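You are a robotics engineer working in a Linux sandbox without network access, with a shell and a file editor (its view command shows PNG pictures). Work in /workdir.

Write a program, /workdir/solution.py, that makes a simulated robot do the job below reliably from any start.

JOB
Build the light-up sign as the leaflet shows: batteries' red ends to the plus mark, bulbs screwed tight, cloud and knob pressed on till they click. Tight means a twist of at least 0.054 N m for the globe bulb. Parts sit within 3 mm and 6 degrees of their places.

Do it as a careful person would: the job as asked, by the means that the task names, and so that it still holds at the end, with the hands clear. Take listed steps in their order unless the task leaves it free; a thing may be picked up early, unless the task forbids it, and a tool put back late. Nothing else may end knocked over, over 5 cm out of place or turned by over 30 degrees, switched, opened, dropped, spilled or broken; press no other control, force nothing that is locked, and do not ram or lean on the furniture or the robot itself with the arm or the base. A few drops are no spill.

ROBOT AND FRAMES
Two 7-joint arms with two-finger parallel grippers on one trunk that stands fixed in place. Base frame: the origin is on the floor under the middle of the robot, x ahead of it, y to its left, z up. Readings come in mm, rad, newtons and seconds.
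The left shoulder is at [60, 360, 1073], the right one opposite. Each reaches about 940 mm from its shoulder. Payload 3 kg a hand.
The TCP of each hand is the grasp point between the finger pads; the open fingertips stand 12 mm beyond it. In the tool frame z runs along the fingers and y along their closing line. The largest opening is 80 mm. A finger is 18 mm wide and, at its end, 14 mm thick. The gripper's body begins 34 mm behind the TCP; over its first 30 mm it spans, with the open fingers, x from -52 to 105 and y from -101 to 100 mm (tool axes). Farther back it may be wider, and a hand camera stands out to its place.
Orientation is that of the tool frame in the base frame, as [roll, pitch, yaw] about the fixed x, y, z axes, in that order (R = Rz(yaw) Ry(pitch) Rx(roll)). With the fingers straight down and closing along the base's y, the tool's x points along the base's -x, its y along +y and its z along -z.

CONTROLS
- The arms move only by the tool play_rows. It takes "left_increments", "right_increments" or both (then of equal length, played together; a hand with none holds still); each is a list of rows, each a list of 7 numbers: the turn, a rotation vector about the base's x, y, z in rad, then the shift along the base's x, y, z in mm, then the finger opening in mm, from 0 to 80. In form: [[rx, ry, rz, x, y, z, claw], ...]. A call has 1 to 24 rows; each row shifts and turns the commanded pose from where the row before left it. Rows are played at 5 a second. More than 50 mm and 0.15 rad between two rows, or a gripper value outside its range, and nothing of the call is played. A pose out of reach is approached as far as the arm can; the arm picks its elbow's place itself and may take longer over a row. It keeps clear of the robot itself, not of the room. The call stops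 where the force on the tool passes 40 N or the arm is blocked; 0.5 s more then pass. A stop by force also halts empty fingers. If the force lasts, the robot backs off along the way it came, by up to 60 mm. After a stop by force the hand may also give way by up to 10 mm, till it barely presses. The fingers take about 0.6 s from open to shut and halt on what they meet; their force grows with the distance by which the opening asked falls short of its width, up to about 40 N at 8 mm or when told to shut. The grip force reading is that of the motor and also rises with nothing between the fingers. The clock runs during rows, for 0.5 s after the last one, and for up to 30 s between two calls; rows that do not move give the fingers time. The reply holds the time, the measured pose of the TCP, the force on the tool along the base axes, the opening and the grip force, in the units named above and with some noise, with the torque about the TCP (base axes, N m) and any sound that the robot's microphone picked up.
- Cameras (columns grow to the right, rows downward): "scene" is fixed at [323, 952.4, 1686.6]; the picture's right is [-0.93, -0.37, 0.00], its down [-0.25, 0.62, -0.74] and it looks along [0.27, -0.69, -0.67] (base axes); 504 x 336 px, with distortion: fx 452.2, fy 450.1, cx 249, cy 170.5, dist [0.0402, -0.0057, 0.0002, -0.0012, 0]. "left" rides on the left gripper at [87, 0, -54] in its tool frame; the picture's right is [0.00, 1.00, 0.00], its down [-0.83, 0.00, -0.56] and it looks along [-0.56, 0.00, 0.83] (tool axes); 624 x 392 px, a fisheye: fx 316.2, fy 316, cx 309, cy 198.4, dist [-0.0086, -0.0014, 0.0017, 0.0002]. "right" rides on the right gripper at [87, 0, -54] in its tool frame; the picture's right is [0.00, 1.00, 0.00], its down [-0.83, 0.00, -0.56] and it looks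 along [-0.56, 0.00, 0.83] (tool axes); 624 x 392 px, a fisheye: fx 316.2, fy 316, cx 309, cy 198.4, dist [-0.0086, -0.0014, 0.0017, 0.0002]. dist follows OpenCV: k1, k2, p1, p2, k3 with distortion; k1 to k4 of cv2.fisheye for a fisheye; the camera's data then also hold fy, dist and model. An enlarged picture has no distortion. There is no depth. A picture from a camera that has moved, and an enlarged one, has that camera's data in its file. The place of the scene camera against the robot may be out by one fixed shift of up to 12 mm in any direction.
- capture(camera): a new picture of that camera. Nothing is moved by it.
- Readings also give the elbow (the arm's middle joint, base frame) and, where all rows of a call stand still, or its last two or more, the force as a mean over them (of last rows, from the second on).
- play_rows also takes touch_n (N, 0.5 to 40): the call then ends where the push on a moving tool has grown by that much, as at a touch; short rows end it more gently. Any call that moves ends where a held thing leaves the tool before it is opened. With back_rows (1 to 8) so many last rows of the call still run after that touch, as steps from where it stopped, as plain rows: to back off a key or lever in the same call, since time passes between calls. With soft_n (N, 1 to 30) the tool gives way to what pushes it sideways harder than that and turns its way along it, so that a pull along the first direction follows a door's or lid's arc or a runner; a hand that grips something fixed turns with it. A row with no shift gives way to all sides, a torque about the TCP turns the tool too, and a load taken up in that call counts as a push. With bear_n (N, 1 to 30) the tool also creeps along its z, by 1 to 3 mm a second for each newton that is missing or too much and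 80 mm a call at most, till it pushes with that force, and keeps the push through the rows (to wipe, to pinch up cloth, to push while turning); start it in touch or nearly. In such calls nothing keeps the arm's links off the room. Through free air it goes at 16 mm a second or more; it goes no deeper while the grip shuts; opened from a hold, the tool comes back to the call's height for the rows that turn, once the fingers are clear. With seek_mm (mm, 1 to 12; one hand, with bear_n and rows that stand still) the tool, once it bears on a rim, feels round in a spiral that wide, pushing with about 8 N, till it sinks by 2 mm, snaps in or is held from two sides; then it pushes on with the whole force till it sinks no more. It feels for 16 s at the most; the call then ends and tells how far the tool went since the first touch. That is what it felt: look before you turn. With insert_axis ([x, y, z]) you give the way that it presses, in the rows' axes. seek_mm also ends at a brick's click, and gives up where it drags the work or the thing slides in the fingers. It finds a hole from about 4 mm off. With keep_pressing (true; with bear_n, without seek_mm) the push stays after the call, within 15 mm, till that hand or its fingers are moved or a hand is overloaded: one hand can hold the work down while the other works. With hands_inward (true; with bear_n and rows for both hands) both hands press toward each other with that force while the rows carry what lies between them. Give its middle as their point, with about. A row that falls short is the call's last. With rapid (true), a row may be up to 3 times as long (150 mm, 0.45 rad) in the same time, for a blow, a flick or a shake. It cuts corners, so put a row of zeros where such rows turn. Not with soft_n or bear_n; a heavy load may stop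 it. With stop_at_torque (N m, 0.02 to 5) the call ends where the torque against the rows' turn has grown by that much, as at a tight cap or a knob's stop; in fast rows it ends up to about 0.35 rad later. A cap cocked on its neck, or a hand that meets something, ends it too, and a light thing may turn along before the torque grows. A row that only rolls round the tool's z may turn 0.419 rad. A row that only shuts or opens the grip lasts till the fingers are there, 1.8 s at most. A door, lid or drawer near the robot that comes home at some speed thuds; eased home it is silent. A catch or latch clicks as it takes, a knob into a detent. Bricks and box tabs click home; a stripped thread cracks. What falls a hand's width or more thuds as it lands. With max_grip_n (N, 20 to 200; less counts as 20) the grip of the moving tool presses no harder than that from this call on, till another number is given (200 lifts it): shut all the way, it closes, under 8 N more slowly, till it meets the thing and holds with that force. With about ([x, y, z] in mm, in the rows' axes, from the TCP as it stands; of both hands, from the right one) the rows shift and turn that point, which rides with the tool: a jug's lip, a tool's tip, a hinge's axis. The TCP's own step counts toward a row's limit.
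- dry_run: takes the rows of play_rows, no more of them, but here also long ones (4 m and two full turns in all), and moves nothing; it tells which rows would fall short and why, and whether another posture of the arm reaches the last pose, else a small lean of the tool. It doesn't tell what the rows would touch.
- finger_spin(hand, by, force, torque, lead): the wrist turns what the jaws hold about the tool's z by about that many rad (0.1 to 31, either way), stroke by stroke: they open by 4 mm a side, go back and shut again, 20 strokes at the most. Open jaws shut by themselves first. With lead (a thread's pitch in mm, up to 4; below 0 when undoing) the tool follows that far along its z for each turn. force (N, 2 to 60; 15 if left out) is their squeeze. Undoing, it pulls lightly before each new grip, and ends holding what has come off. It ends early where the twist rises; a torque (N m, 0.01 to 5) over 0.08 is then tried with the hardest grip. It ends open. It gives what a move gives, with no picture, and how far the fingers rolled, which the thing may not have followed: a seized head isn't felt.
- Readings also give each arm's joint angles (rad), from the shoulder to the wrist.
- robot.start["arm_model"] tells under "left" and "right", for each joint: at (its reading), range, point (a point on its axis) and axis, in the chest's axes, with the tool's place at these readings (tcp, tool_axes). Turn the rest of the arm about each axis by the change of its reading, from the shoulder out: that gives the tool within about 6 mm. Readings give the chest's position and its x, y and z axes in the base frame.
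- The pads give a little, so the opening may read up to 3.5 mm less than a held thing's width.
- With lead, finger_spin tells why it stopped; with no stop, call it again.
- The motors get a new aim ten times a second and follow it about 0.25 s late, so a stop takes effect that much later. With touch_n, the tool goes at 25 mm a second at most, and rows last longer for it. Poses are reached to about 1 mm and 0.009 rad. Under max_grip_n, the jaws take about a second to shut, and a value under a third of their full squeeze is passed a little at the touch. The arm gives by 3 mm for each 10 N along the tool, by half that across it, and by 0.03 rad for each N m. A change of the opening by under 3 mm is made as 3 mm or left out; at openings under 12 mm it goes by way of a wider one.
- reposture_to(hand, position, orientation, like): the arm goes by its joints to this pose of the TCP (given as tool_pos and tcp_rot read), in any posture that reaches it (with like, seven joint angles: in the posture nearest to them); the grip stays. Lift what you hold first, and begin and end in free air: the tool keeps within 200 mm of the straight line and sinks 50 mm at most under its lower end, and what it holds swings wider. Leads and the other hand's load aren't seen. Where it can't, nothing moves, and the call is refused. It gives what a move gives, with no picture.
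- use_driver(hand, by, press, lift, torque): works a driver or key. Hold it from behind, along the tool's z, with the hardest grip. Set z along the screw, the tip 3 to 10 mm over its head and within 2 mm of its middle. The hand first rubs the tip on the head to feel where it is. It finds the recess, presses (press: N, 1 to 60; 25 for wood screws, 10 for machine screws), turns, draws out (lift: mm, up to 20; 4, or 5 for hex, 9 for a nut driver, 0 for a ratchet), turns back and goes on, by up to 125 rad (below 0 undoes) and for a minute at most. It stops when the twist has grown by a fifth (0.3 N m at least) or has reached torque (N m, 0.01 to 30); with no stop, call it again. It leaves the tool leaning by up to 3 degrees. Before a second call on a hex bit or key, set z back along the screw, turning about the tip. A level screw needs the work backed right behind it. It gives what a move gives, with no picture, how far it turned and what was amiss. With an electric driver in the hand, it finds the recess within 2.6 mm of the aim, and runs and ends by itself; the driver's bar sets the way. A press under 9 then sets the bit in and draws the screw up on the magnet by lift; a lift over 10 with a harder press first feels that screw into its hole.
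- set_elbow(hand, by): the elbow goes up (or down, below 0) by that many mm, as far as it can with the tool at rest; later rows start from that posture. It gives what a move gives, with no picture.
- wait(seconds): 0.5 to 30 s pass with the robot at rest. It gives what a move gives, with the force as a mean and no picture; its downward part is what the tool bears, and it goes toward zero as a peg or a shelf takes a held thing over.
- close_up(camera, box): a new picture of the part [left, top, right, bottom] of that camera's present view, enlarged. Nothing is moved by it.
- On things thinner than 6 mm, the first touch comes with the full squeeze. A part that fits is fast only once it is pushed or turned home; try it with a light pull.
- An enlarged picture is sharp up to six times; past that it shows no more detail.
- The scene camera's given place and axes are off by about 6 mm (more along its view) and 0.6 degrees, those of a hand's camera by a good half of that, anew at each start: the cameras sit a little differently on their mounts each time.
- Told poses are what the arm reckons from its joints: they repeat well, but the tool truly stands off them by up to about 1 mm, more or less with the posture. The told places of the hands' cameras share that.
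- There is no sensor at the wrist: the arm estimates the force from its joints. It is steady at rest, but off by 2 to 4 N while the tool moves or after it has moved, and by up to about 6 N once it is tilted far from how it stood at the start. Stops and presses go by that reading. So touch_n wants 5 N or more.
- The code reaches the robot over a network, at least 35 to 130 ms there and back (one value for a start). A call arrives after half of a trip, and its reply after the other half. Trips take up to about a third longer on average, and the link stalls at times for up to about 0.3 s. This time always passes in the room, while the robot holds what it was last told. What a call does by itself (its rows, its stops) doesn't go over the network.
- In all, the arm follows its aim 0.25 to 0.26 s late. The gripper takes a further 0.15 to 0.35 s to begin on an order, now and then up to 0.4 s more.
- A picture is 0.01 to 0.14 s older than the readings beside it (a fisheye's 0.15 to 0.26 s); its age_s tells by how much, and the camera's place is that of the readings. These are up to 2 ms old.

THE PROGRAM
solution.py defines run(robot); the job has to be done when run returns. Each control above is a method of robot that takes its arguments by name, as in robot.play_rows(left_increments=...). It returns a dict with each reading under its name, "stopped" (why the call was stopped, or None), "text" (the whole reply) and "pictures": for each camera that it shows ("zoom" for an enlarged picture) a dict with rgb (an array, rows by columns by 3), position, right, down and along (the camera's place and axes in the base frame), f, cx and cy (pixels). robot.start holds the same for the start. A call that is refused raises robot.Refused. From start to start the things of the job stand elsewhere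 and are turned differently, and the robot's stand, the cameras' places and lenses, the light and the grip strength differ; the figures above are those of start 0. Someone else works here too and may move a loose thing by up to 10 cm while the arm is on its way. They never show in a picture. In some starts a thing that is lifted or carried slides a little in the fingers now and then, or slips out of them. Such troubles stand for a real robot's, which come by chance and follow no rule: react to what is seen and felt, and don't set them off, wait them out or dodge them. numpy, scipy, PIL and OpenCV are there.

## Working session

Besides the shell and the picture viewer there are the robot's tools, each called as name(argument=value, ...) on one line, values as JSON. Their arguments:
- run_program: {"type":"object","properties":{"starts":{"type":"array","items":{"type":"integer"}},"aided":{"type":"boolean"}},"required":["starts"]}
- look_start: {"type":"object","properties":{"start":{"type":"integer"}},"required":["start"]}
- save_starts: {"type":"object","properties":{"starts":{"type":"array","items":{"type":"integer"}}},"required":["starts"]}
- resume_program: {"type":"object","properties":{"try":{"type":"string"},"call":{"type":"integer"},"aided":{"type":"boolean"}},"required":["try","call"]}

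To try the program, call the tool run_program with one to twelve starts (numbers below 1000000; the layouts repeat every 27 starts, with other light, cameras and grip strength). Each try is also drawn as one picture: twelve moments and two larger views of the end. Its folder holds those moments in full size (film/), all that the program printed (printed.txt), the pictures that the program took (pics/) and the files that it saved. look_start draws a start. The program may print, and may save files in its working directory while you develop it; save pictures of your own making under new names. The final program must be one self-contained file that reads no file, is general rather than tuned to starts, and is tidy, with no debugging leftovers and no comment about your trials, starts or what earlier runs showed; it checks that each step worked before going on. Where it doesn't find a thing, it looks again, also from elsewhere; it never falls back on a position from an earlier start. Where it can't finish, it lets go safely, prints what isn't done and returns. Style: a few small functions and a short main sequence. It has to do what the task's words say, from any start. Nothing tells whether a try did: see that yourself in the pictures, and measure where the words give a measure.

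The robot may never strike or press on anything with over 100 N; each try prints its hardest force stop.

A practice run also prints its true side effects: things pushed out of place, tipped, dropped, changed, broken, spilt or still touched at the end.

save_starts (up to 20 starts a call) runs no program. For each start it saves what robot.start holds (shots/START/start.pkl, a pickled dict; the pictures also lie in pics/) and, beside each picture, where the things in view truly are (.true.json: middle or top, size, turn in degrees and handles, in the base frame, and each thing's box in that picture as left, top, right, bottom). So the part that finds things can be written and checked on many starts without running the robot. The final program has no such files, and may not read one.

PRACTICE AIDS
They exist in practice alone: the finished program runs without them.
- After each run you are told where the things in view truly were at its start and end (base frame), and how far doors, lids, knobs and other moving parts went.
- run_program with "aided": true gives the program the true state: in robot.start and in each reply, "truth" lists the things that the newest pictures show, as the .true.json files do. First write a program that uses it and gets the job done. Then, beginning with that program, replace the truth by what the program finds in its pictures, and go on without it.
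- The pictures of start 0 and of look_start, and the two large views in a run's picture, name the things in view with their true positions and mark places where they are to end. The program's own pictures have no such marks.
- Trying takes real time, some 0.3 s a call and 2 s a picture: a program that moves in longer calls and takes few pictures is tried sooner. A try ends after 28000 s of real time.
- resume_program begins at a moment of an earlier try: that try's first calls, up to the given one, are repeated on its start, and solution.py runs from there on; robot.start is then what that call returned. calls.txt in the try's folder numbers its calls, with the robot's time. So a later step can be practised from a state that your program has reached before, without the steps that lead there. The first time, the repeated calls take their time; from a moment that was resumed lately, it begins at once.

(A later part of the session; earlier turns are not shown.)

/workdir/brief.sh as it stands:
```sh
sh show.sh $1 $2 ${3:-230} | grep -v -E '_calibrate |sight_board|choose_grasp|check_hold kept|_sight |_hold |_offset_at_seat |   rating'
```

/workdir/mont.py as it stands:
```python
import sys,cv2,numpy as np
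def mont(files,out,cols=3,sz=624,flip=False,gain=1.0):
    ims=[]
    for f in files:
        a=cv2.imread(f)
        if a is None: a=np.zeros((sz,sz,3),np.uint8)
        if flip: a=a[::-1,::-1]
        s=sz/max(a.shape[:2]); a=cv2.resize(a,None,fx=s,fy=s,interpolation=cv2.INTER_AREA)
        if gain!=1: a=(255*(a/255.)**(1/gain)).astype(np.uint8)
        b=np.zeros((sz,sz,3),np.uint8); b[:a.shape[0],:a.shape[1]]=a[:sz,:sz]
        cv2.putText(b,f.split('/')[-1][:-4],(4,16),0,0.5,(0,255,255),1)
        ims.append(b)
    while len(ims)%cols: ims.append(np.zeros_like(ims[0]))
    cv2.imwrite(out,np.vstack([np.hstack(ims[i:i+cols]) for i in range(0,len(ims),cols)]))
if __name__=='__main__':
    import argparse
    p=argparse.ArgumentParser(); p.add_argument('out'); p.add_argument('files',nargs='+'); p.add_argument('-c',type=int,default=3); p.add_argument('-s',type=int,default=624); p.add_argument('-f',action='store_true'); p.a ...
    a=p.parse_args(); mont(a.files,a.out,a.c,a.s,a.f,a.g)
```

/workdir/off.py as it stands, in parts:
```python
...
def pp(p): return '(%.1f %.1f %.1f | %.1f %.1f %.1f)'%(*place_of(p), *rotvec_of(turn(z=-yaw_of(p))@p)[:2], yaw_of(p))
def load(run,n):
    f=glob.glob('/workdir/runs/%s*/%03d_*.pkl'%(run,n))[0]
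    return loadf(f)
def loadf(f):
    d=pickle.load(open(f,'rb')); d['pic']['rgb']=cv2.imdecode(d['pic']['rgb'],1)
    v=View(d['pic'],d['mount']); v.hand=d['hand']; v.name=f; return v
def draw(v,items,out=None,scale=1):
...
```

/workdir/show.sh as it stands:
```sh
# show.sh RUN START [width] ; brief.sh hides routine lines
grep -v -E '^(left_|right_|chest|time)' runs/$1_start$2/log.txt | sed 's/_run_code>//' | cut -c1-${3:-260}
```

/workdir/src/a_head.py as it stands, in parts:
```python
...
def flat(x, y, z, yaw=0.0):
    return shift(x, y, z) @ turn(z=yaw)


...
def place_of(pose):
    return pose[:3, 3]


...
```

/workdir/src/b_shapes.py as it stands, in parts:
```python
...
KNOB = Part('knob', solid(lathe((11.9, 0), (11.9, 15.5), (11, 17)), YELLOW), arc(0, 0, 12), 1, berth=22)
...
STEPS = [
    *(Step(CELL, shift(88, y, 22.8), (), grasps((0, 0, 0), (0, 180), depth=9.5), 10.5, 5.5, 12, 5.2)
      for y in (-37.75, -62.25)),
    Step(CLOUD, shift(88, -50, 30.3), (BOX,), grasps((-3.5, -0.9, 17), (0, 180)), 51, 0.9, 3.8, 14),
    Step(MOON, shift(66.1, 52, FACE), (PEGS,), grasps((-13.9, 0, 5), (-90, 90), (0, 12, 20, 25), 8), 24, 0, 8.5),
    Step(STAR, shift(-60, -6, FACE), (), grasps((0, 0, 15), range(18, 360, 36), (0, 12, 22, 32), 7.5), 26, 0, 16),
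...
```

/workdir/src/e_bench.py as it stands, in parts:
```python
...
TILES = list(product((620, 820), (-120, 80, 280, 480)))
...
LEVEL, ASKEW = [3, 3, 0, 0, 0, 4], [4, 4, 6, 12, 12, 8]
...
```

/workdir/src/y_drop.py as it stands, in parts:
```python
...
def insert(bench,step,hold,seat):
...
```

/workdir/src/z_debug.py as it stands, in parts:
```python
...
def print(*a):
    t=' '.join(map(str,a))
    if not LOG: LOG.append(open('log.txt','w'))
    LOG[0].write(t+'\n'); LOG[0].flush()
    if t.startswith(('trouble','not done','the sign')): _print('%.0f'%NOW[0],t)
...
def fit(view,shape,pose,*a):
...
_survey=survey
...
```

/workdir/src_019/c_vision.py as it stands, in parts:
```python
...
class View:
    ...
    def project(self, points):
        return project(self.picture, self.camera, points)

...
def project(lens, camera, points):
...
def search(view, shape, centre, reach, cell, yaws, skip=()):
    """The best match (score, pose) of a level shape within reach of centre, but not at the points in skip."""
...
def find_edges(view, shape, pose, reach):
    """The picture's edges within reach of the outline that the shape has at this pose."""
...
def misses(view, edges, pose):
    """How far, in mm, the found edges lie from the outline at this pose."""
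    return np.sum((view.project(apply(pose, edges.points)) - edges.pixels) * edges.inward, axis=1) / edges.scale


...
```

run_program(starts=[136,137,139,141,142,144,146,147])

```text
start 136: the program ran to its end; ended at 557 s after 293 calls; force stops 1, the hardest at 40 N; side effects: none; picture: runs/021_start136/film.png
truly, at the start (base frame, mm): sign board middle [771.0, 63.0, 757.0], turned -92.0 degrees; large star middle [772.0, 323.0, 751.0], turned -82.0 degrees; crescent moon middle [621.0, 367.0, 745.0], turned -127.0 degrees; globe bulb middle [623.0, -140.0, 767.0], turned -88.0 degrees; globe bulb middle [678.0, -138.0, 767.0], turned -88.0 degrees; globe bulb middle [733.0, -136.0, 767.0], turned -88.0 degrees; globe bulb middle [788.0, -134.0, 767.0], turned -88.0 degrees; globe bulb middle [843.0, -132.0, 767.0], turned -88.0 degrees; small battery middle [583.0, 34.0, 751.0], turned -85.0 degrees; small battery middle [625.0, 38.0, 751.0], turned -85.0 degrees; cloud cover middle [609.0, 166.0, 747.0], turned -107.0 degrees; dimmer knob middle [579.0, -26.0, 748.0], turned -112.0 degrees; battery rest middle [604.0, 36.0, 744.0], turned -85.0 degrees; bulb holder middle [733.0, -136.0, 749.0], turned -88.0 degrees
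truly, at the end (base frame, mm): sign board middle [771.0, 65.0, 757.0], turned -91.0 degrees; large star middle [772.0, 323.0, 751.0], turned -82.0 degrees; crescent moon middle [746.0, 152.0, 773.0], turned -99.0 degrees; globe bulb middle [623.0, -140.0, 767.0], turned -88.0 degrees; globe bulb middle [678.0, -138.0, 767.0], turned -88.0 degrees; globe bulb middle [733.0, -136.0, 767.0], turned -88.0 degrees; globe bulb middle [788.0, -134.0, 767.0], turned -88.0 degrees; globe bulb middle [843.0, -132.0, 767.0], turned -88.0 degrees; small battery middle [583.0, 34.0, 751.0], turned -85.0 degrees; small battery middle [625.0, 38.0, 751.0], turned -85.0 degrees; cloud cover middle [720.0, -22.0, 777.0], turned -91.0 degrees; dimmer knob middle [579.0, -26.0, 748.0], turned -112.0 degrees
138 trouble: INJECTED drop of moon at 0.42
179 trouble: the moon lay askew
213 trouble: INJECTED drop of moon at 0.87
246 trouble: the part slipped out of the fingers
283 trouble: the moon lay askew
314 trouble: INJECTED drop of moon at 0.89
353 trouble: the part slipped out of the fingers
389 trouble: INJECTED drop of moon at 0.85
431 trouble: the moon lay askew
461 trouble: INJECTED drop of moon at 0.56
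474 trouble: the moon is not where it was
487 trouble: the moon is not where it was
500 trouble: the moon is not where it was
512 trouble: the moon is not where it was
526 trouble: the moon is not where it was
557 not done: moon, star, bulb, bulb, bulb, bulb, bulb, knob

start 137: the program ran to its end; ended at 505 s after 293 calls; force stops 0; side effects: none; picture: runs/021_start137/film.png
truly, at the start (base frame, mm): sign board middle [766.0, 86.0, 757.0], turned -89.0 degrees; large star middle [795.0, 356.0, 751.0], turned -92.0 degrees; crescent moon middle [637.0, 379.0, 745.0], turned -107.0 degrees; globe bulb middle [581.0, -135.0, 767.0], turned -90.0 degrees; globe bulb middle [636.0, -136.0, 767.0], turned -90.0 degrees; globe bulb middle [691.0, -136.0, 767.0], turned -90.0 degrees; globe bulb middle [746.0, -137.0, 767.0], turned -90.0 degrees; globe bulb middle [801.0, -137.0, 767.0], turned -90.0 degrees; small battery middle [578.0, 75.0, 751.0], turned -87.0 degrees; small battery middle [619.0, 78.0, 751.0], turned -87.0 degrees; cloud cover middle [599.0, 206.0, 747.0], turned -76.0 degrees; dimmer knob middle [584.0, 20.0, 748.0], turned -54.0 degrees; bulb holder middle [691.0, -136.0, 749.0], turned -90.0 degrees; battery rest middle [599.0, 76.0, 744.0], turned -87.0 degrees
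truly, at the end (base frame, mm): sign board middle [765.0, 88.0, 757.0], turned -88.0 degrees; large star middle [795.0, 356.0, 751.0], turned -92.0 degrees; crescent moon middle [779.0, 111.0, 759.0], turned -137.0 degrees; globe bulb middle [581.0, -135.0, 767.0], turned -90.0 degrees; globe bulb middle [636.0, -136.0, 767.0], turned -90.0 degrees; globe bulb middle [691.0, -136.0, 767.0], turned -90.0 degrees; globe bulb middle [746.0, -137.0, 767.0], turned -90.0 degrees; globe bulb middle [801.0, -137.0, 767.0], turned -90.0 degrees; small battery middle [577.0, 75.0, 751.0], turned -87.0 degrees; small battery middle [619.0, 77.0, 751.0], turned -87.0 degrees; cloud cover middle [719.0, -1.0, 777.0], turned -88.0 degrees; dimmer knob middle [584.0, 20.0, 748.0], turned -54.0 degrees
60 trouble: the cloud is not well in the fingers
149 trouble: the part slipped out of the fingers
175 trouble: INJECTED drop of moon at 0.96
217 trouble: the moon lay askew
242 trouble: INJECTED drop of moon at 0.68
275 trouble: the moon lay askew
304 trouble: INJECTED drop of moon at 0.73
336 trouble: the moon lay askew
364 trouble: INJECTED drop of moon at 0.77
386 trouble: the moon lay askew
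409 trouble: the moon lay askew
432 trouble: the moon lay askew
452 trouble: the moon lay askew
475 trouble: the moon lay askew
505 not done: moon, star, bulb, bulb, bulb, bulb, bulb, knob

start 139: the program ran to its end; ended at 691 s after 424 calls; force stops 0; side effects: none; picture: runs/021_start139/film.png
truly, at the start (base frame, mm): sign board middle [779.0, 81.0, 757.0], turned -85.0 degrees; large star middle [759.0, 385.0, 751.0], turned -93.0 degrees; crescent moon middle [603.0, 355.0, 745.0], turned -135.0 degrees; globe bulb middle [674.0, -118.0, 767.0], turned -88.0 degrees; globe bulb middle [729.0, -117.0, 767.0], turned -88.0 degrees; globe bulb middle [784.0, -115.0, 767.0], turned -88.0 degrees; globe bulb middle [839.0, -114.0, 767.0], turned -88.0 degrees; globe bulb middle [894.0, -112.0, 767.0], turned -88.0 degrees; small battery middle [592.0, 53.0, 751.0], turned -78.0 degrees; small battery middle [633.0, 62.0, 751.0], turned -78.0 degrees; cloud cover middle [593.0, 188.0, 747.0], turned -86.0 degrees; dimmer knob middle [641.0, -18.0, 748.0], turned -110.0 degrees; battery rest middle [613.0, 58.0, 744.0], turned -78.0 degrees; bulb holder middle [784.0, -115.0, 749.0], turned -88.0 degrees
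truly, at the end (base frame, mm): sign board middle [780.0, 87.0, 757.0], turned -85.0 degrees; large star middle [772.0, 280.0, 762.0], turned -92.0 degrees; crescent moon middle [837.0, 33.0, 759.0], turned -85.0 degrees; globe bulb middle [674.0, -118.0, 767.0], turned -88.0 degrees; globe bulb middle [729.0, -117.0, 767.0], turned -88.0 degrees; globe bulb middle [784.0, -115.0, 767.0], turned -88.0 degrees; globe bulb middle [839.0, -114.0, 767.0], turned -88.0 degrees; globe bulb middle [894.0, -112.0, 767.0], turned -88.0 degrees; small battery middle [592.0, 53.0, 751.0], turned -78.0 degrees; small battery middle [633.0, 62.0, 751.0], turned -78.0 degrees; cloud cover middle [738.0, -5.0, 777.0], turned -85.0 degrees; dimmer knob middle [641.0, -18.0, 748.0], turned -110.0 degrees
136 trouble: INJECTED drop of moon at 0.59
176 trouble: the part slipped out of the fingers
207 trouble: the moon lay askew
233 trouble: INJECTED drop of moon at 0.81
264 trouble: the moon lay askew
289 trouble: INJECTED drop of moon at 0.92
321 trouble: the moon lay askew
348 trouble: INJECTED drop of moon at 0.78
370 trouble: the part slipped out of the fingers
407 trouble: the moon lay askew
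431 trouble: INJECTED drop of moon at 0.54
463 trouble: the moon lay askew
520 trouble: INJECTED drop of star at 0.76
547 trouble: the star lay askew
573 trouble: INJECTED drop of star at 0.54
591 trouble: no star in sight
608 trouble: no star in sight
624 trouble: no star in sight
641 trouble: no star in sight
658 trouble: no star in sight
691 not done: star, bulb, bulb, bulb, bulb, bulb, knob

start 141: the program ran to its end; ended at 402 s after 220 calls; force stops 0; side effects: none; picture: runs/021_start141/film.png
truly, at the start (base frame, mm): sign board middle [786.0, 71.0, 757.0], turned -89.0 degrees; large star middle [761.0, 368.0, 751.0], turned -106.0 degrees; crescent moon middle [599.0, 329.0, 745.0], turned -107.0 degrees; globe bulb middle [582.0, -146.0, 767.0], turned -90.0 degrees; globe bulb middle [637.0, -146.0, 767.0], turned -90.0 degrees; globe bulb middle [692.0, -146.0, 767.0], turned -90.0 degrees; globe bulb middle [747.0, -146.0, 767.0], turned -90.0 degrees; globe bulb middle [802.0, -147.0, 767.0], turned -90.0 degrees; small battery middle [598.0, 108.0, 751.0], turned -122.0 degrees; small battery middle [633.0, 85.0, 751.0], turned -122.0 degrees; cloud cover middle [585.0, 216.0, 747.0], turned -90.0 degrees; dimmer knob middle [576.0, -11.0, 748.0], turned -101.0 degrees; battery rest middle [616.0, 97.0, 744.0], turned -122.0 degrees; bulb holder middle [692.0, -146.0, 749.0], turned -90.0 degrees
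truly, at the end (base frame, mm): sign board middle [787.0, 72.0, 757.0], turned -89.0 degrees; large star middle [761.0, 368.0, 751.0], turned -106.0 degrees; crescent moon middle [711.0, 148.0, 762.0], turned -106.0 degrees; globe bulb middle [582.0, -146.0, 767.0], turned -90.0 degrees; globe bulb middle [637.0, -146.0, 767.0], turned -90.0 degrees; globe bulb middle [692.0, -146.0, 767.0], turned -90.0 degrees; globe bulb middle [747.0, -146.0, 767.0], turned -90.0 degrees; globe bulb middle [802.0, -147.0, 767.0], turned -90.0 degrees; small battery middle [593.0, 109.0, 751.0], turned -122.0 degrees; small battery middle [628.0, 85.0, 751.0], turned -122.0 degrees; cloud cover middle [739.0, -17.0, 777.0], turned -89.0 degrees; dimmer knob middle [576.0, -11.0, 748.0], turned -101.0 degrees
131 trouble: INJECTED drop of moon at 0.96
193 trouble: the moon lay askew
220 trouble: INJECTED drop of moon at 0.44
252 trouble: the moon lay askew
281 trouble: the moon lay askew
310 trouble: the moon lay askew
341 trouble: the moon lay askew
370 trouble: the part slipped out of the fingers
402 not done: moon, star, bulb, bulb, bulb, bulb, bulb, knob

start 142: the program ran to its end; ended at 248 s after 161 calls; force stops 0; side effects: none; picture: runs/021_start142/film.png
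truly, at the start (base frame, mm): sign board middle [776.0, 59.0, 757.0], turned -84.0 degrees; large star middle [778.0, 362.0, 751.0], turned -68.0 degrees; crescent moon middle [588.0, 343.0, 745.0], turned -128.0 degrees; globe bulb middle [605.0, -144.0, 767.0], turned -93.0 degrees; globe bulb middle [659.0, -147.0, 767.0], turned -93.0 degrees; globe bulb middle [714.0, -150.0, 767.0], turned -93.0 degrees; globe bulb middle [769.0, -152.0, 767.0], turned -93.0 degrees; globe bulb middle [824.0, -155.0, 767.0], turned -93.0 degrees; small battery middle [581.0, 59.0, 751.0], turned -88.0 degrees; small battery middle [623.0, 61.0, 751.0], turned -88.0 degrees; cloud cover middle [616.0, 186.0, 747.0], turned -71.0 degrees; dimmer knob middle [597.0, -48.0, 748.0], turned -81.0 degrees; bulb holder middle [714.0, -150.0, 749.0], turned -93.0 degrees; battery rest middle [602.0, 60.0, 744.0], turned -88.0 degrees
truly, at the end (base frame, mm): sign board middle [777.0, 60.0, 757.0], turned -84.0 degrees; large star middle [778.0, 362.0, 751.0], turned -68.0 degrees; crescent moon middle [749.0, 156.0, 773.0], turned 173.0 degrees; globe bulb middle [605.0, -144.0, 767.0], turned -93.0 degrees; globe bulb middle [659.0, -147.0, 767.0], turned -93.0 degrees; globe bulb middle [714.0, -150.0, 767.0], turned -93.0 degrees; globe bulb middle [769.0, -152.0, 767.0], turned -93.0 degrees; globe bulb middle [824.0, -155.0, 767.0], turned -93.0 degrees; small battery middle [581.0, 59.0, 751.0], turned -88.0 degrees; small battery middle [623.0, 61.0, 751.0], turned -88.0 degrees; cloud cover middle [737.0, -33.0, 777.0], turned -84.0 degrees; dimmer knob middle [597.0, -48.0, 748.0], turned -81.0 degrees
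130 trouble: INJECTED drop of moon at 0.52
161 trouble: the moon is not where it was
175 trouble: the moon is not where it was
188 trouble: the moon is not where it was
200 trouble: the moon is not where it was
213 trouble: the moon is not where it was
248 not done: moon, star, bulb, bulb, bulb, bulb, bulb, knob

start 144: the program ran to its end; ended at 787 s after 420 calls; force stops 1, the hardest at 40 N; side effects: none; picture: runs/021_start144/film.png
truly, at the start (base frame, mm): sign board middle [772.0, 66.0, 757.0], turned -90.0 degrees; large star middle [812.0, 319.0, 751.0], turned -80.0 degrees; crescent moon middle [618.0, 271.0, 745.0], turned -122.0 degrees; globe bulb middle [586.0, -160.0, 767.0], turned -89.0 degrees; globe bulb middle [641.0, -159.0, 767.0], turned -89.0 degrees; globe bulb middle [696.0, -158.0, 767.0], turned -89.0 degrees; globe bulb middle [751.0, -157.0, 767.0], turned -89.0 degrees; globe bulb middle [806.0, -156.0, 767.0], turned -89.0 degrees; small battery middle [603.0, 83.0, 751.0], turned -74.0 degrees; small battery middle [644.0, 94.0, 751.0], turned -74.0 degrees; cloud cover middle [606.0, 181.0, 747.0], turned -91.0 degrees; dimmer knob middle [569.0, 22.0, 748.0], turned -89.0 degrees; battery rest middle [623.0, 89.0, 744.0], turned -74.0 degrees; bulb holder middle [696.0, -158.0, 749.0], turned -89.0 degrees
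truly, at the end (base frame, mm): sign board middle [770.0, 68.0, 757.0], turned -89.0 degrees; large star middle [771.0, 127.0, 765.0], turned -90.0 degrees; crescent moon middle [823.0, 8.0, 759.0], turned -87.0 degrees; globe bulb middle [586.0, -160.0, 767.0], turned -89.0 degrees; globe bulb middle [641.0, -159.0, 767.0], turned -89.0 degrees; globe bulb middle [696.0, -158.0, 767.0], turned -89.0 degrees; globe bulb middle [751.0, -157.0, 767.0], turned -89.0 degrees; globe bulb middle [806.0, -156.0, 767.0], turned -89.0 degrees; small battery middle [603.0, 83.0, 751.0], turned -74.0 degrees; small battery middle [644.0, 94.0, 751.0], turned -74.0 degrees; cloud cover middle [721.0, -21.0, 777.0], turned -89.0 degrees; dimmer knob middle [569.0, 22.0, 748.0], turned -89.0 degrees
139 trouble: INJECTED drop of moon at 0.52
182 trouble: the moon lay askew
213 trouble: INJECTED drop of moon at 0.77
257 trouble: the moon lay askew
289 trouble: INJECTED drop of moon at 0.95
334 trouble: the moon lay askew
364 trouble: INJECTED drop of moon at 0.86
396 trouble: the part slipped out of the fingers
434 trouble: the moon lay askew
468 trouble: INJECTED drop of moon at 0.54
516 trouble: the moon lay askew
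589 trouble: INJECTED drop of star at 0.73
622 trouble: the star lay askew
651 trouble: INJECTED drop of star at 0.87
682 trouble: the star lay askew
787 the sign is built

start 146: the program ran to its end; ended at 761 s after 406 calls; force stops 0; side effects: none; picture: runs/021_start146/film.png
truly, at the start (base frame, mm): sign board middle [795.0, 61.0, 757.0], turned -85.0 degrees; large star middle [791.0, 346.0, 751.0], turned -79.0 degrees; crescent moon middle [604.0, 367.0, 745.0], turned -74.0 degrees; globe bulb middle [677.0, -143.0, 767.0], turned -90.0 degrees; globe bulb middle [732.0, -143.0, 767.0], turned -90.0 degrees; globe bulb middle [787.0, -143.0, 767.0], turned -90.0 degrees; globe bulb middle [842.0, -144.0, 767.0], turned -90.0 degrees; globe bulb middle [897.0, -144.0, 767.0], turned -90.0 degrees; small battery middle [600.0, 44.0, 751.0], turned -72.0 degrees; small battery middle [640.0, 57.0, 751.0], turned -72.0 degrees; cloud cover middle [623.0, 178.0, 747.0], turned -89.0 degrees; dimmer knob middle [656.0, -72.0, 748.0], turned -96.0 degrees; battery rest middle [620.0, 50.0, 744.0], turned -72.0 degrees; bulb holder middle [787.0, -143.0, 749.0], turned -90.0 degrees
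truly, at the end (base frame, mm): sign board middle [789.0, 79.0, 757.0], turned -76.0 degrees; large star middle [778.0, 255.0, 765.0], turned -71.0 degrees; crescent moon middle [854.0, 33.0, 759.0], turned -74.0 degrees; globe bulb middle [677.0, -143.0, 767.0], turned -90.0 degrees; globe bulb middle [732.0, -143.0, 767.0], turned -90.0 degrees; globe bulb middle [787.0, -143.0, 767.0], turned -90.0 degrees; globe bulb middle [842.0, -144.0, 767.0], turned -90.0 degrees; globe bulb middle [897.0, -144.0, 767.0], turned -90.0 degrees; small battery middle [600.0, 44.0, 751.0], turned -72.0 degrees; small battery middle [640.0, 57.0, 751.0], turned -72.0 degrees; cloud cover middle [762.0, -19.0, 777.0], turned -76.0 degrees; dimmer knob middle [656.0, -72.0, 748.0], turned -96.0 degrees
89 trouble: the cloud is not well in the fingers
194 trouble: INJECTED drop of moon at 0.65
257 trouble: the moon lay askew
310 trouble: INJECTED drop of moon at 0.78
343 trouble: the moon lay askew
388 trouble: the moon lay askew
422 trouble: INJECTED drop of moon at 0.36
451 trouble: INJECTED drop of moon at 0.78
491 trouble: the moon lay askew
520 trouble: INJECTED drop of moon at 0.69
562 trouble: the moon lay askew
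629 trouble: INJECTED drop of star at 0.54
646 trouble: no star in sight
664 trouble: no star in sight
685 trouble: no star in sight
704 trouble: no star in sight
725 trouble: no star in sight
761 not done: star, bulb, bulb, bulb, bulb, bulb, knob

start 147: the program ran to its end; ended at 624 s after 373 calls; force stops 0; side effects: none; picture: runs/021_start147/film.png
truly, at the start (base frame, mm): sign board middle [807.0, 79.0, 757.0], turned -94.0 degrees; large star middle [795.0, 383.0, 751.0], turned -61.0 degrees; crescent moon middle [652.0, 314.0, 745.0], turned -94.0 degrees; globe bulb middle [634.0, -110.0, 767.0], turned -91.0 degrees; globe bulb middle [689.0, -112.0, 767.0], turned -91.0 degrees; globe bulb middle [744.0, -113.0, 767.0], turned -91.0 degrees; globe bulb middle [799.0, -114.0, 767.0], turned -91.0 degrees; globe bulb middle [853.0, -115.0, 767.0], turned -91.0 degrees; small battery middle [574.0, 108.0, 751.0], turned -70.0 degrees; small battery middle [613.0, 122.0, 751.0], turned -70.0 degrees; cloud cover middle [634.0, 228.0, 747.0], turned -98.0 degrees; dimmer knob middle [581.0, 11.0, 748.0], turned -73.0 degrees; battery rest middle [594.0, 115.0, 744.0], turned -70.0 degrees; bulb holder middle [744.0, -113.0, 749.0], turned -91.0 degrees
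truly, at the end (base frame, mm): sign board middle [807.0, 81.0, 757.0], turned -93.0 degrees; large star middle [831.0, 247.0, 766.0], turned -68.0 degrees; crescent moon middle [856.0, 18.0, 759.0], turned -93.0 degrees; globe bulb middle [634.0, -110.0, 767.0], turned -91.0 degrees; globe bulb middle [689.0, -112.0, 767.0], turned -91.0 degrees; globe bulb middle [744.0, -113.0, 767.0], turned -91.0 degrees; globe bulb middle [799.0, -114.0, 767.0], turned -91.0 degrees; globe bulb middle [853.0, -115.0, 767.0], turned -91.0 degrees; small battery middle [573.0, 108.0, 751.0], turned -70.0 degrees; small battery middle [612.0, 123.0, 751.0], turned -70.0 degrees; cloud cover middle [753.0, -4.0, 777.0], turned -94.0 degrees; dimmer knob middle [581.0, 11.0, 748.0], turned -73.0 degrees
57 trouble: the fingers do not get down by the cloud
153 trouble: INJECTED drop of moon at 0.48
206 trouble: the moon lay askew
231 trouble: INJECTED drop of moon at 0.32
264 trouble: the moon lay askew
292 trouble: INJECTED drop of moon at 0.56
320 trouble: the moon lay askew
347 trouble: INJECTED drop of moon at 0.52
381 trouble: the moon lay askew
409 trouble: INJECTED drop of moon at 0.70
441 trouble: the moon lay askew
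500 trouble: INJECTED drop of star at 0.54
518 trouble: no star in sight
535 trouble: no star in sight
553 trouble: no star in sight
572 trouble: no star in sight
588 trouble: no star in sight
624 not done: star, bulb, bulb, bulb, bulb, bulb, knob
```

```bash
cd /workdir && sh show.sh 021 137 200 | grep -B9 -A6 -m1 "left the tool" | grep -v ratings | cut -c1-200; echo; grep -h -B4 "left the tool" runs/021_start{136,139,141,144}/log.txt | grep -E "shut_on|left the tool|sight moon" | cut -c1-130; for s in 137 141; do echo == $s; sh show.sh 021 $s 200 | grep -E "trouble|sight |shut_on|retrieve|TOUCH|stopped" | grep -v _sight | tail -12 | cut -c1-150; done
```

```text
   018_slide bring_seats>slide>sight_board 0.95 (766.2 85.9 740.3 | 0.0 0.0 -88.9) d (0.9 0.7 0.0 | 0.0 0.0 -0.1)
135.1 survey board(728 113 -85) holder(690 -136 89) rest(598 76 93) star(788 357 53) moon(634 372 -105) knob(585 19 -0) battery(577 75 -87) [0.9s]
135.1 choose_grasp moon room 73 (637.4 385.6 753.3 | 0.0 0.0 -14.6) roll 28 short 0 seat (784.4 66.1 767.3 | 0.0 0.0 5.1) short 0 [0.0s]
   rating moon 0.84
139.2 sight moon (635.7 373.5 740.3 | 0.0 0.0 -107.3) [0.2s]
145.3 shut_on True 23.3 of 24.0 at (640.5 387.3 754.1 | -0.2 -0.0 -17.1) [0.0s]
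   021_hold fit_part>place>take 0.80 (635.8 374.3 740.3 | 0.0 0.0 -107.1) d (-0.2 0.8 0.0 | 0.0 0.0 0.2)
145.3 take moon hold (-0.7 -13.7 -13.8 | 0.0 0.2 -90.0) op 23.3 [0.1s]
   146.8 insert>travel>move (640.4 386.7 807.8 | -0.2 -0.0 -17.1) F[ 0.1 -0.5 -0.2] op 0.0: stopped in row 5 (left hand): the held thing left the tool; the commanded pose is now the measured one
trouble: the part slipped out of the fingers
154.1 survey board(728 114 -85) holder(691 -136 89) rest(598 76 94) star(787 357 53) moon(632 368 -105) knob(585 19 -0) battery(577 75 -87) [0.7s]
154.1 choose_grasp moon room 74 (635.4 381.8 753.3 | 0.0 0.0 -14.8) roll 28 short 0 seat (784.3 66.3 767.3 | 0.0 0.0 5.2) short 0 [0.0s]
   rating moon 0.83
158.2 sight moon (633.9 369.6 740.3 | 0.0 0.0 -106.5) [0.2s]

228.5 sight moon (791.7 64.2 755.7 | 1.9 0.0 -91.9) [2.5s]
241.7 shut_on True 51.0 of 52.0 at (791.5 64.1 769.0 | -0.1 -0.1 -61.8) [0.0s]
   246.2 put_back>travel>move (687.7 240.3 846.0 | 0.2 -0.0 -82.9) F[ 0.3 -1.7  0.3] op 0.0: stopped in row 6 (left hand): the hel
329.9 sight moon (815.1 44.5 755.2 | 1.5 -0.1 -87.7) [2.6s]
341.3 shut_on True 23.1 of 24.0 at (813.0 59.4 772.3 | -0.3 11.6 -177.6) [0.0s]
   353.1 put_back>feel>move (623.5 369.1 764.6 | 0.2 11.8 151.7) F[ 0.8 -1.9 -0.8] op 0.0: stopped in row 19 (left hand): the held
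162.0 sight moon (708.7 189.0 755.4 | -0.9 -0.0 -103.6) [2.5s]
173.8 shut_on True 50.2 of 52.0 at (709.4 187.7 770.2 | 0.3 -0.0 -93.6) [0.0s]
   176.2 put_back>travel>move (709.5 188.2 838.6 | 0.3 -0.0 -93.5) F[-1.7  0.6 -0.9] op 0.0: stopped in row 5 (left hand): the hel
355.1 sight moon (772.3 206.0 755.7 | 1.0 -0.1 72.3) [2.5s]
367.3 shut_on True 50.2 of 52.0 at (772.8 206.2 770.3 | -0.0 -0.0 -117.9) [0.0s]
   369.7 put_back>travel>move (772.5 206.5 830.4 | -0.2 -0.3 -117.9) F[-0.9 -0.3 -1.3] op 0.0: stopped in row 5 (left hand): the h
353.1 sight moon (677.7 208.4 756.5 | -5.9 -1.4 -104.1) [2.8s]
367.7 shut_on True 23.3 of 24.0 at (686.4 220.7 772.4 | -0.4 25.0 -14.1) [0.0s]
   370.2 put_back>travel>move (686.8 220.9 842.3 | -0.4 25.0 -14.1) F[-0.7 -0.6 -1.6] op 0.0: stopped in row 5 (left hand): the he
377.1 sight moon (810.3 86.0 754.3 | 1.0 -0.2 43.9) [2.5s]
391.9 shut_on True 23.2 of 24.0 at (799.4 76.7 768.7 | -0.2 11.8 133.8) [0.0s]
   396.0 put_back>travel>move (771.0 106.5 844.8 | 0.2 12.2 166.1) F[-1.3  0.7  1.2] op 0.0: stopped in row 5 (left hand): the hel
== 137
440.2 sight moon (737.7 132.6 754.8 | 0.0 0.1 -133.0) [2.6s]
   448.2 retrieve>feel>move (747.3 142.7 782.7 | 0.1 -0.1 -43.0) F[0.1 0.5 0.1] op 36.4: stopped in row 15 (left hand): TOUCH
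   449.3 retrieve>feel>move (747.5 142.6 782.7 | -0.0 -0.2 -43.1) F[ 0.7 -0.2 -0.3] op 36.4: stopped in row 2 (left hand): TOUCH
450.9 shut_on False 0.0 of 24.0 at (747.5 142.6 782.7 | 0.2 0.3 -43.1) [0.0s]
452.5 retrieve (747.6 142.6 782.7 | -0.2 0.5 -43.1) [0.0s]
trouble: the moon lay askew
463.2 sight moon (737.6 133.1 755.1 | -0.5 0.1 -133.6) [2.4s]
   471.0 retrieve>feel>move (746.9 142.8 782.7 | 0.1 -0.1 -43.6) F[ 0.4  0.4 -0.1] op 36.6: stopped in row 15 (left hand): TOUCH
   472.1 retrieve>feel>move (747.0 142.9 782.7 | 0.1 -0.1 -43.6) F[ 1.1 -0.1 -1.2] op 36.6: stopped in row 2 (left hand): TOUCH
473.5 shut_on False 0.0 of 24.0 at (747.1 143.0 782.7 | -0.3 -0.0 -43.6) [0.0s]
474.9 retrieve (747.1 143.0 782.7 | -0.3 -0.0 -43.6) [0.0s]
trouble: the moon lay askew
== 141
trouble: the moon lay askew
323.5 sight moon (676.8 195.8 757.2 | -4.9 -4.4 -112.4) [2.5s]
   335.6 retrieve>feel>move (684.1 208.6 780.8 | -0.1 11.9 -22.5) F[-0.9 -0.3 -1.5] op 36.3: stopped in row 15 (left hand): TOUCH
   336.7 retrieve>feel>move (683.7 208.7 779.1 | -0.0 11.9 -22.3) F[-0.9 -0.2 -1.5] op 36.3: stopped in row 3 (left hand): TOUCH
   337.7 retrieve>feel>move (684.0 208.6 779.6 | 0.1 11.9 -22.3) F[-1.9  0.3 -1.7] op 36.3: stopped in row 2 (left hand): TOUCH
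339.2 shut_on False 0.0 of 24.0 at (684.1 208.6 780.2 | 0.1 11.9 -22.3) [0.0s]
340.6 retrieve (684.1 208.7 779.3 | 0.1 11.9 -22.3) [0.0s]
trouble: the moon lay askew
353.1 sight moon (677.7 208.4 756.5 | -5.9 -1.4 -104.1) [2.8s]
367.7 shut_on True 23.3 of 24.0 at (686.4 220.7 772.4 | -0.4 25.0 -14.1) [0.0s]
   370.2 put_back>travel>move (686.8 220.9 842.3 | -0.4 25.0 -14.1) F[-0.7 -0.6 -1.6] op 0.0: stopped in row 5 (left hand): the held thing left the to
trouble: the part slipped out of the fingers
```

```bash
cd /workdir && f() { ls runs/021_start$1/*_$2*.jpg | tail -n $3 | head -1; }; python3 mont.py /tmp/m.png $(f 136 sight 1) $(f 137 sight 1) $(f 141 sight 3) $(f 142 sight 1) $(f 141 sight 1) $(f 147 sight 1) $(f 139 survey 2) $(f 146 survey 2) $(f 147 survey 2) -c 3 -s 430
```

```text
(no output)
```

View /tmp/m.png

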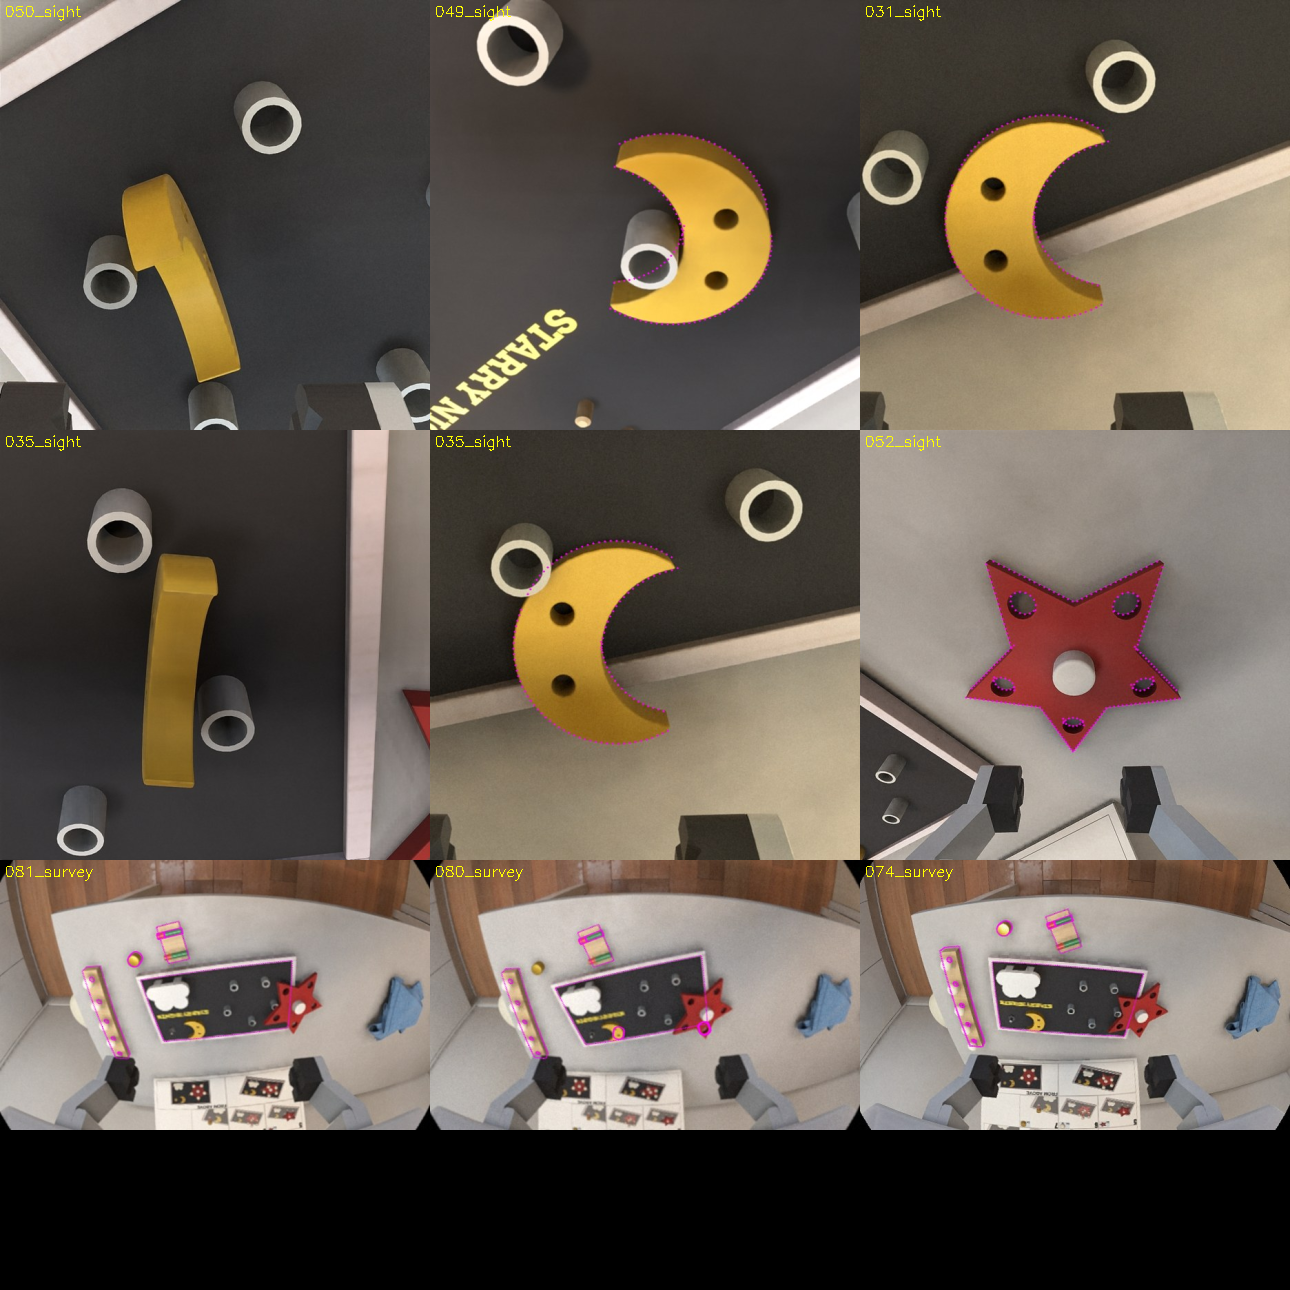

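```bash
cd /workdir && grep -A1 "survey board" runs/021_start146/log.txt | grep -o -E "^[0-9.]+ survey|knob\([^)]*\)|knob [0-9.]+|moon\([^)]*\)" | tr '\n' ' ' | sed 's/ \([0-9.]* survey\)/\n\1/g' | tail -32; echo; sh show.sh 021 147 200 | grep -B8 -A3 -m1 "do not get down" | grep -v ratings | cut -c1-190; python3 - <<'E'
import glob,re,collections,numpy as np
R=collections.defaultdict(list)
for f in glob.glob('runs/01[69]_start*/log.txt'):
    for l in open(f):
        if l.startswith('   ratings'):
            for k,v in re.findall(r'(\w+) ([\d.]+)',l): R[k].append(float(v))
for k,v in R.items(): print(k,len(v),np.percentile(v,[0,1,5,50]))
E
```

```text
8.2 survey moon(606 356 -73) knob(657 -75 0) knob 0.46
41.1 survey moon(606 361 -72) knob(655 -69 0) knob 0.39
49.9 survey moon(607 362 -73) knob(655 -69 1) knob 0.40
74.1 survey moon(607 361 -72) knob(655 -70 0) knob 0.45
94.7 survey moon(606 360 -72) knob(653 -71 -0) knob 0.41
145.4 survey moon(606 360 -72) knob(655 -69 0) knob 0.45
169.4 survey moon(606 360 -71) knob(653 -70 -0) knob 0.48
200.2 survey moon(759 146 -85) knob(656 -74 -0) knob 0.44
222.2 survey moon(755 149 -83) knob(656 -70 -1) knob 0.40
262.5 survey moon(607 362 -71) knob(653 -71 -0) knob 0.45
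284.3 survey moon(606 361 -72) knob(655 -70 0) knob 0.45
324.1 survey moon(822 185 17) knob(654 -71 -0) knob 0.49
347.8 survey moon(756 144 -169) knob(655 -70 0) knob 0.50
396.0 survey moon(603 357 -71) knob(653 -71 -0) knob 0.41
427.4 survey moon(667 307 91) knob(655 -70 -1) knob 0.42
456.5 survey moon(781 111 -45) knob(799 128 -1) knob 0.55
496.0 survey moon(668 308 96) knob(655 -69 -1) knob 0.43
525.1 survey moon(795 151 -15) knob(654 -71 -1) knob 0.49
567.4 survey moon(667 311 99) knob(655 -69 -1) knob 0.40
609.2 survey knob(655 -70 -1) knob 0.43
729.1 survey knob(656 -74 -0) knob 0.41
755.1 survey knob(658 -73 -0) knob 0.39 
44.9 survey board(806 79 -94) holder(741 -113 89) rest(593 115 110) star(788 380 11) cloud(632 228 -98) moon(650 307 -92) knob(581 9 -0) battery(573 108 -69) [2.9s]
44.9 choose_grasp cloud room 46 (631.6 231.3 756.7 | 0.0 0.0 -97.9) roll -40 short 0 seat (749.4 -2.2 787.0 | 0.0 0.0 -93.7) short 0 [0.0s]
   rating cloud 0.77
51.7 sight cloud (633.5 228.7 739.7 | 0.0 0.0 -97.9) [0.3s]
   56.2 reach_for>feel>move (634.6 233.7 766.3 | -0.0 0.1 -97.9) F[-0.2 -0.3  2.2] op 62.9: stopped in row 18 (left hand): TOUCH
   57.3 reach_for>feel>move (634.4 233.5 766.2 | -0.0 0.1 -97.9) F[-0.5 -0.5  1.9] op 62.9: stopped in row 2 (left hand): TOUCH
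trouble: the fingers do not get down by the cloud
62.9 survey board(806 79 -94) holder(742 -113 89) rest(593 115 110) star(787 380 11) cloud(572 265 -95) moon(649 307 -91) knob(581 9 -0) battery(573 107 -70) [1.6s]
62.9 choose_grasp cloud room 21 (571.5 268.4 756.7 | 0.0 0.0 -94.9) roll -40 short 0 seat (749.2 -2.4 787.0 | 0.0 0.0 -93.7) short 0 [0.0s]
board 518 [0.47 0.72 0.75 0.82]
holder 518 [0.3   0.32  0.36  0.495]
rest 518 [0.49  0.5   0.51  0.605]
star 221 [0.5  0.56 0.58 0.66]
cloud 134 [0.76 0.76 0.77 0.79]
moon 193 [0.46  0.49  0.676 0.79 ]
knob 423 [0.51  0.52  0.541 0.68 ]
battery 108 [0.65   0.6507 0.6635 0.7   ]
```

```bash
cd /workdir && cat > /tmp/t.py <<'E'
import sys; sys.path.insert(0,'/workdir')
from off import *
import re
ims=[]
for run,n,t,g in (('021_start146',7,None,(655,-70)),('021_start146',8,None,(655,-70)),('016_start38',8,None,(655,-70)),('021_start147',7,None,(581,9))):
    log=open('/workdir/runs/%s/log.txt'%run).read(); t=float(re.search(r'calibrate \(array.*float64\(([\d.]+)',log)[1])
    v=load(run,n); c=np.array([*g,t])
    s,p0=search(v,KNOB.shape,c,25,2,[0]); p,q=fit(v,KNOB.shape,p0,LEVEL,3)
    print(run,v.name[-16:],'score %.2f share %.2f'%(s,q),pp(p0),pp(p), v.picture['rgb'].reshape(-1,3).mean(0))
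    im=draw(v,[(KNOB.shape,p)],scale=8); u=(v.project(place_of(p)+[0,0,8])*8).astype(int)
    ims.append(im[u[1]-160:u[1]+160,u[0]-160:u[0]+160])
cv2.imwrite('/tmp/m.png',np.hstack(ims))
E
python3 /tmp/t.py
```

```text
021_start146 6/007_survey.pkl score 0.80 share 0.53 (655.0 -72.0 740.4 | 0.0 0.0 0.0) (653.5 -71.2 740.4 | 0.0 0.0 0.8) [170.44 156.42 146.77]
021_start146 6/008_survey.pkl score 0.80 share 0.51 (655.0 -72.0 740.4 | 0.0 0.0 0.0) (653.5 -70.9 740.4 | 0.0 0.0 0.9) [152.42 139.58 130.84]
016_start38 8/008_survey.pkl score 0.82 share 0.69 (655.0 -74.0 740.5 | 0.0 0.0 0.0) (653.8 -72.9 740.5 | 0.0 0.0 -0.1) [146.86 136.29 130.25]
021_start147 7/007_survey.pkl score 0.79 share 1.00 (581.0 9.0 739.7 | 0.0 0.0 0.0) (581.2 9.3 739.7 | 0.0 0.0 -0.1) [133.23 122.59 114.59]
```

View /tmp/m.png

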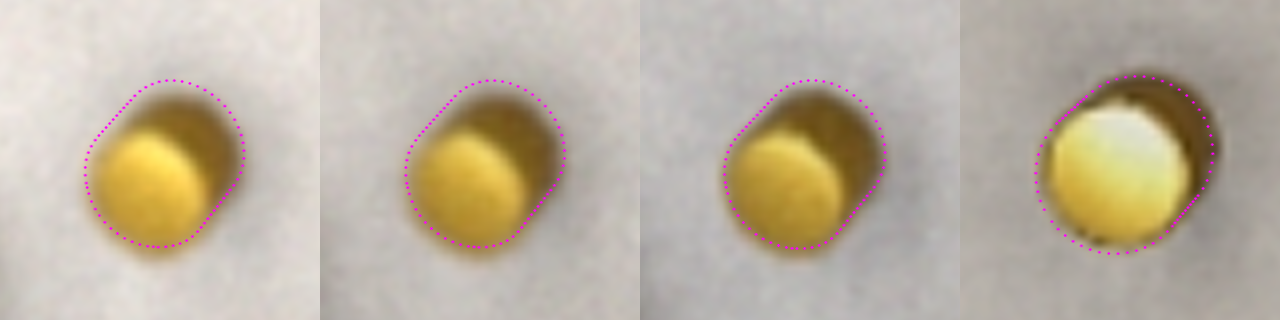

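```bash
cd /workdir && cat > /tmp/t2.py <<'E'
import sys; sys.path.insert(0,'/workdir')
from off import *
import re,os
from multiprocessing import Pool
def share(view,shape,pose,tol):
    e=find_edges(view,shape,pose,0.8)
    return np.sum(np.abs(misses(view,e,pose))<0.3+tol/e.scale)/max(e.expected,1)
TOL=(1.6,2.0,2.5)
def rate(v,part,c,reach,cell,skip):
    yaws=np.arange(0,part.period,np.degrees(2*cell/max(part.half)))
    s,p=search(v,part.shape,c,reach,cell,yaws,skip); p,q=fit(v,part.shape,p,LEVEL,1.5*cell)
    return [s*share(v,part.shape,p,t)*(q>0) for t in TOL],p
def job(d):
    log=open(d+'/log.txt').read(); t=float(re.search(r'calibrate \(array.*float64\(([\d.]+)',log)[1])
    lines=[l for l in log.split('\n') if ' survey board' in l]; files=sorted(glob.glob(d+'/*_survey.pkl'))
    if len(lines)!=len(files): lines,files=lines[:2],files[:2]
    out=[]
    idx=[1]+[max(i for i,l in enumerate(lines) if 'knob' in l)]
    for i in idx:
        P={k:flat(float(x),float(y),t,float(a)) for k,x,y,a in re.findall(r'(\w+)\((-?\d+) (-?\d+) (-?\d+)\)',lines[i])}
        v=loadf(files[i]); true,p=rate(v,KNOB,place_of(P['knob']),25,2,[])
        skip=[place_of(p)]+([place_of(P['moon'])] if 'moon' in P else [place_of(P['board']@s.seat) for s in STEPS[:-1]])
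        F=[rate(v,KNOB,np.r_[tile,t],105,2,skip) for tile in TILES]
        f=max(F,key=lambda x:x[0][0])
        out.append((d[-12:],i,true,np.max([x[0] for x in F],axis=0),place_of(f[1])[:2]))
    return out
if __name__=='__main__':
    ds=[d for d in sorted(glob.glob('/workdir/runs/0[12][0169]_start*')) if os.path.exists(d+'/log.txt') and d[14:17] in('016','019','020','021')]
    with Pool(4) as p: R=sum(p.map(job,ds),[])
    T=np.array([r[2] for r in R]); F=np.array([r[3] for r in R])
    print(len(R),'true min',T.min(0),'p10',np.percentile(T,10,axis=0),'false max',F.max(0),'p90',np.percentile(F,90,axis=0),'min ratio',(T/F).min(0))
    for r in sorted(R,key=lambda r:r[2][0]/r[3][0])[:8]: print(r[0],r[1],np.array(r[2]),r[3],r[4])
E
nproc; OMP_NUM_THREADS=1 python3 /tmp/t2.py
```

```text
2
76 true min [0.39 0.56 0.74] p10 [0.57 0.7  0.77] false max [0.48 0.51 0.64] p90 [0.38 0.45 0.56] min ratio [1.01 1.19 1.16]
021_start146 1 [0.39 0.56 0.8 ] [0.39 0.47 0.57] [597.87 374.52]
021_start146 1 [0.39 0.56 0.8 ] [0.39 0.47 0.57] [597.87 374.52]
019_start111 1 [0.5  0.62 0.81] [0.35 0.39 0.52] [803.31 336.58]
019_start111 1 [0.5  0.62 0.81] [0.35 0.39 0.52] [803.31 336.58]
/016_start38 1 [0.61 0.71 0.83] [0.41 0.45 0.57] [592.58 365.09]
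/016_start38 1 [0.61 0.71 0.83] [0.41 0.45 0.57] [592.58 365.09]
021_start137 19 [0.71 0.74 0.74] [0.46 0.51 0.64] [792.83 119.43]
/016_start40 1 [0.53 0.64 0.8 ] [0.32 0.35 0.42] [840.23 380.08]
```

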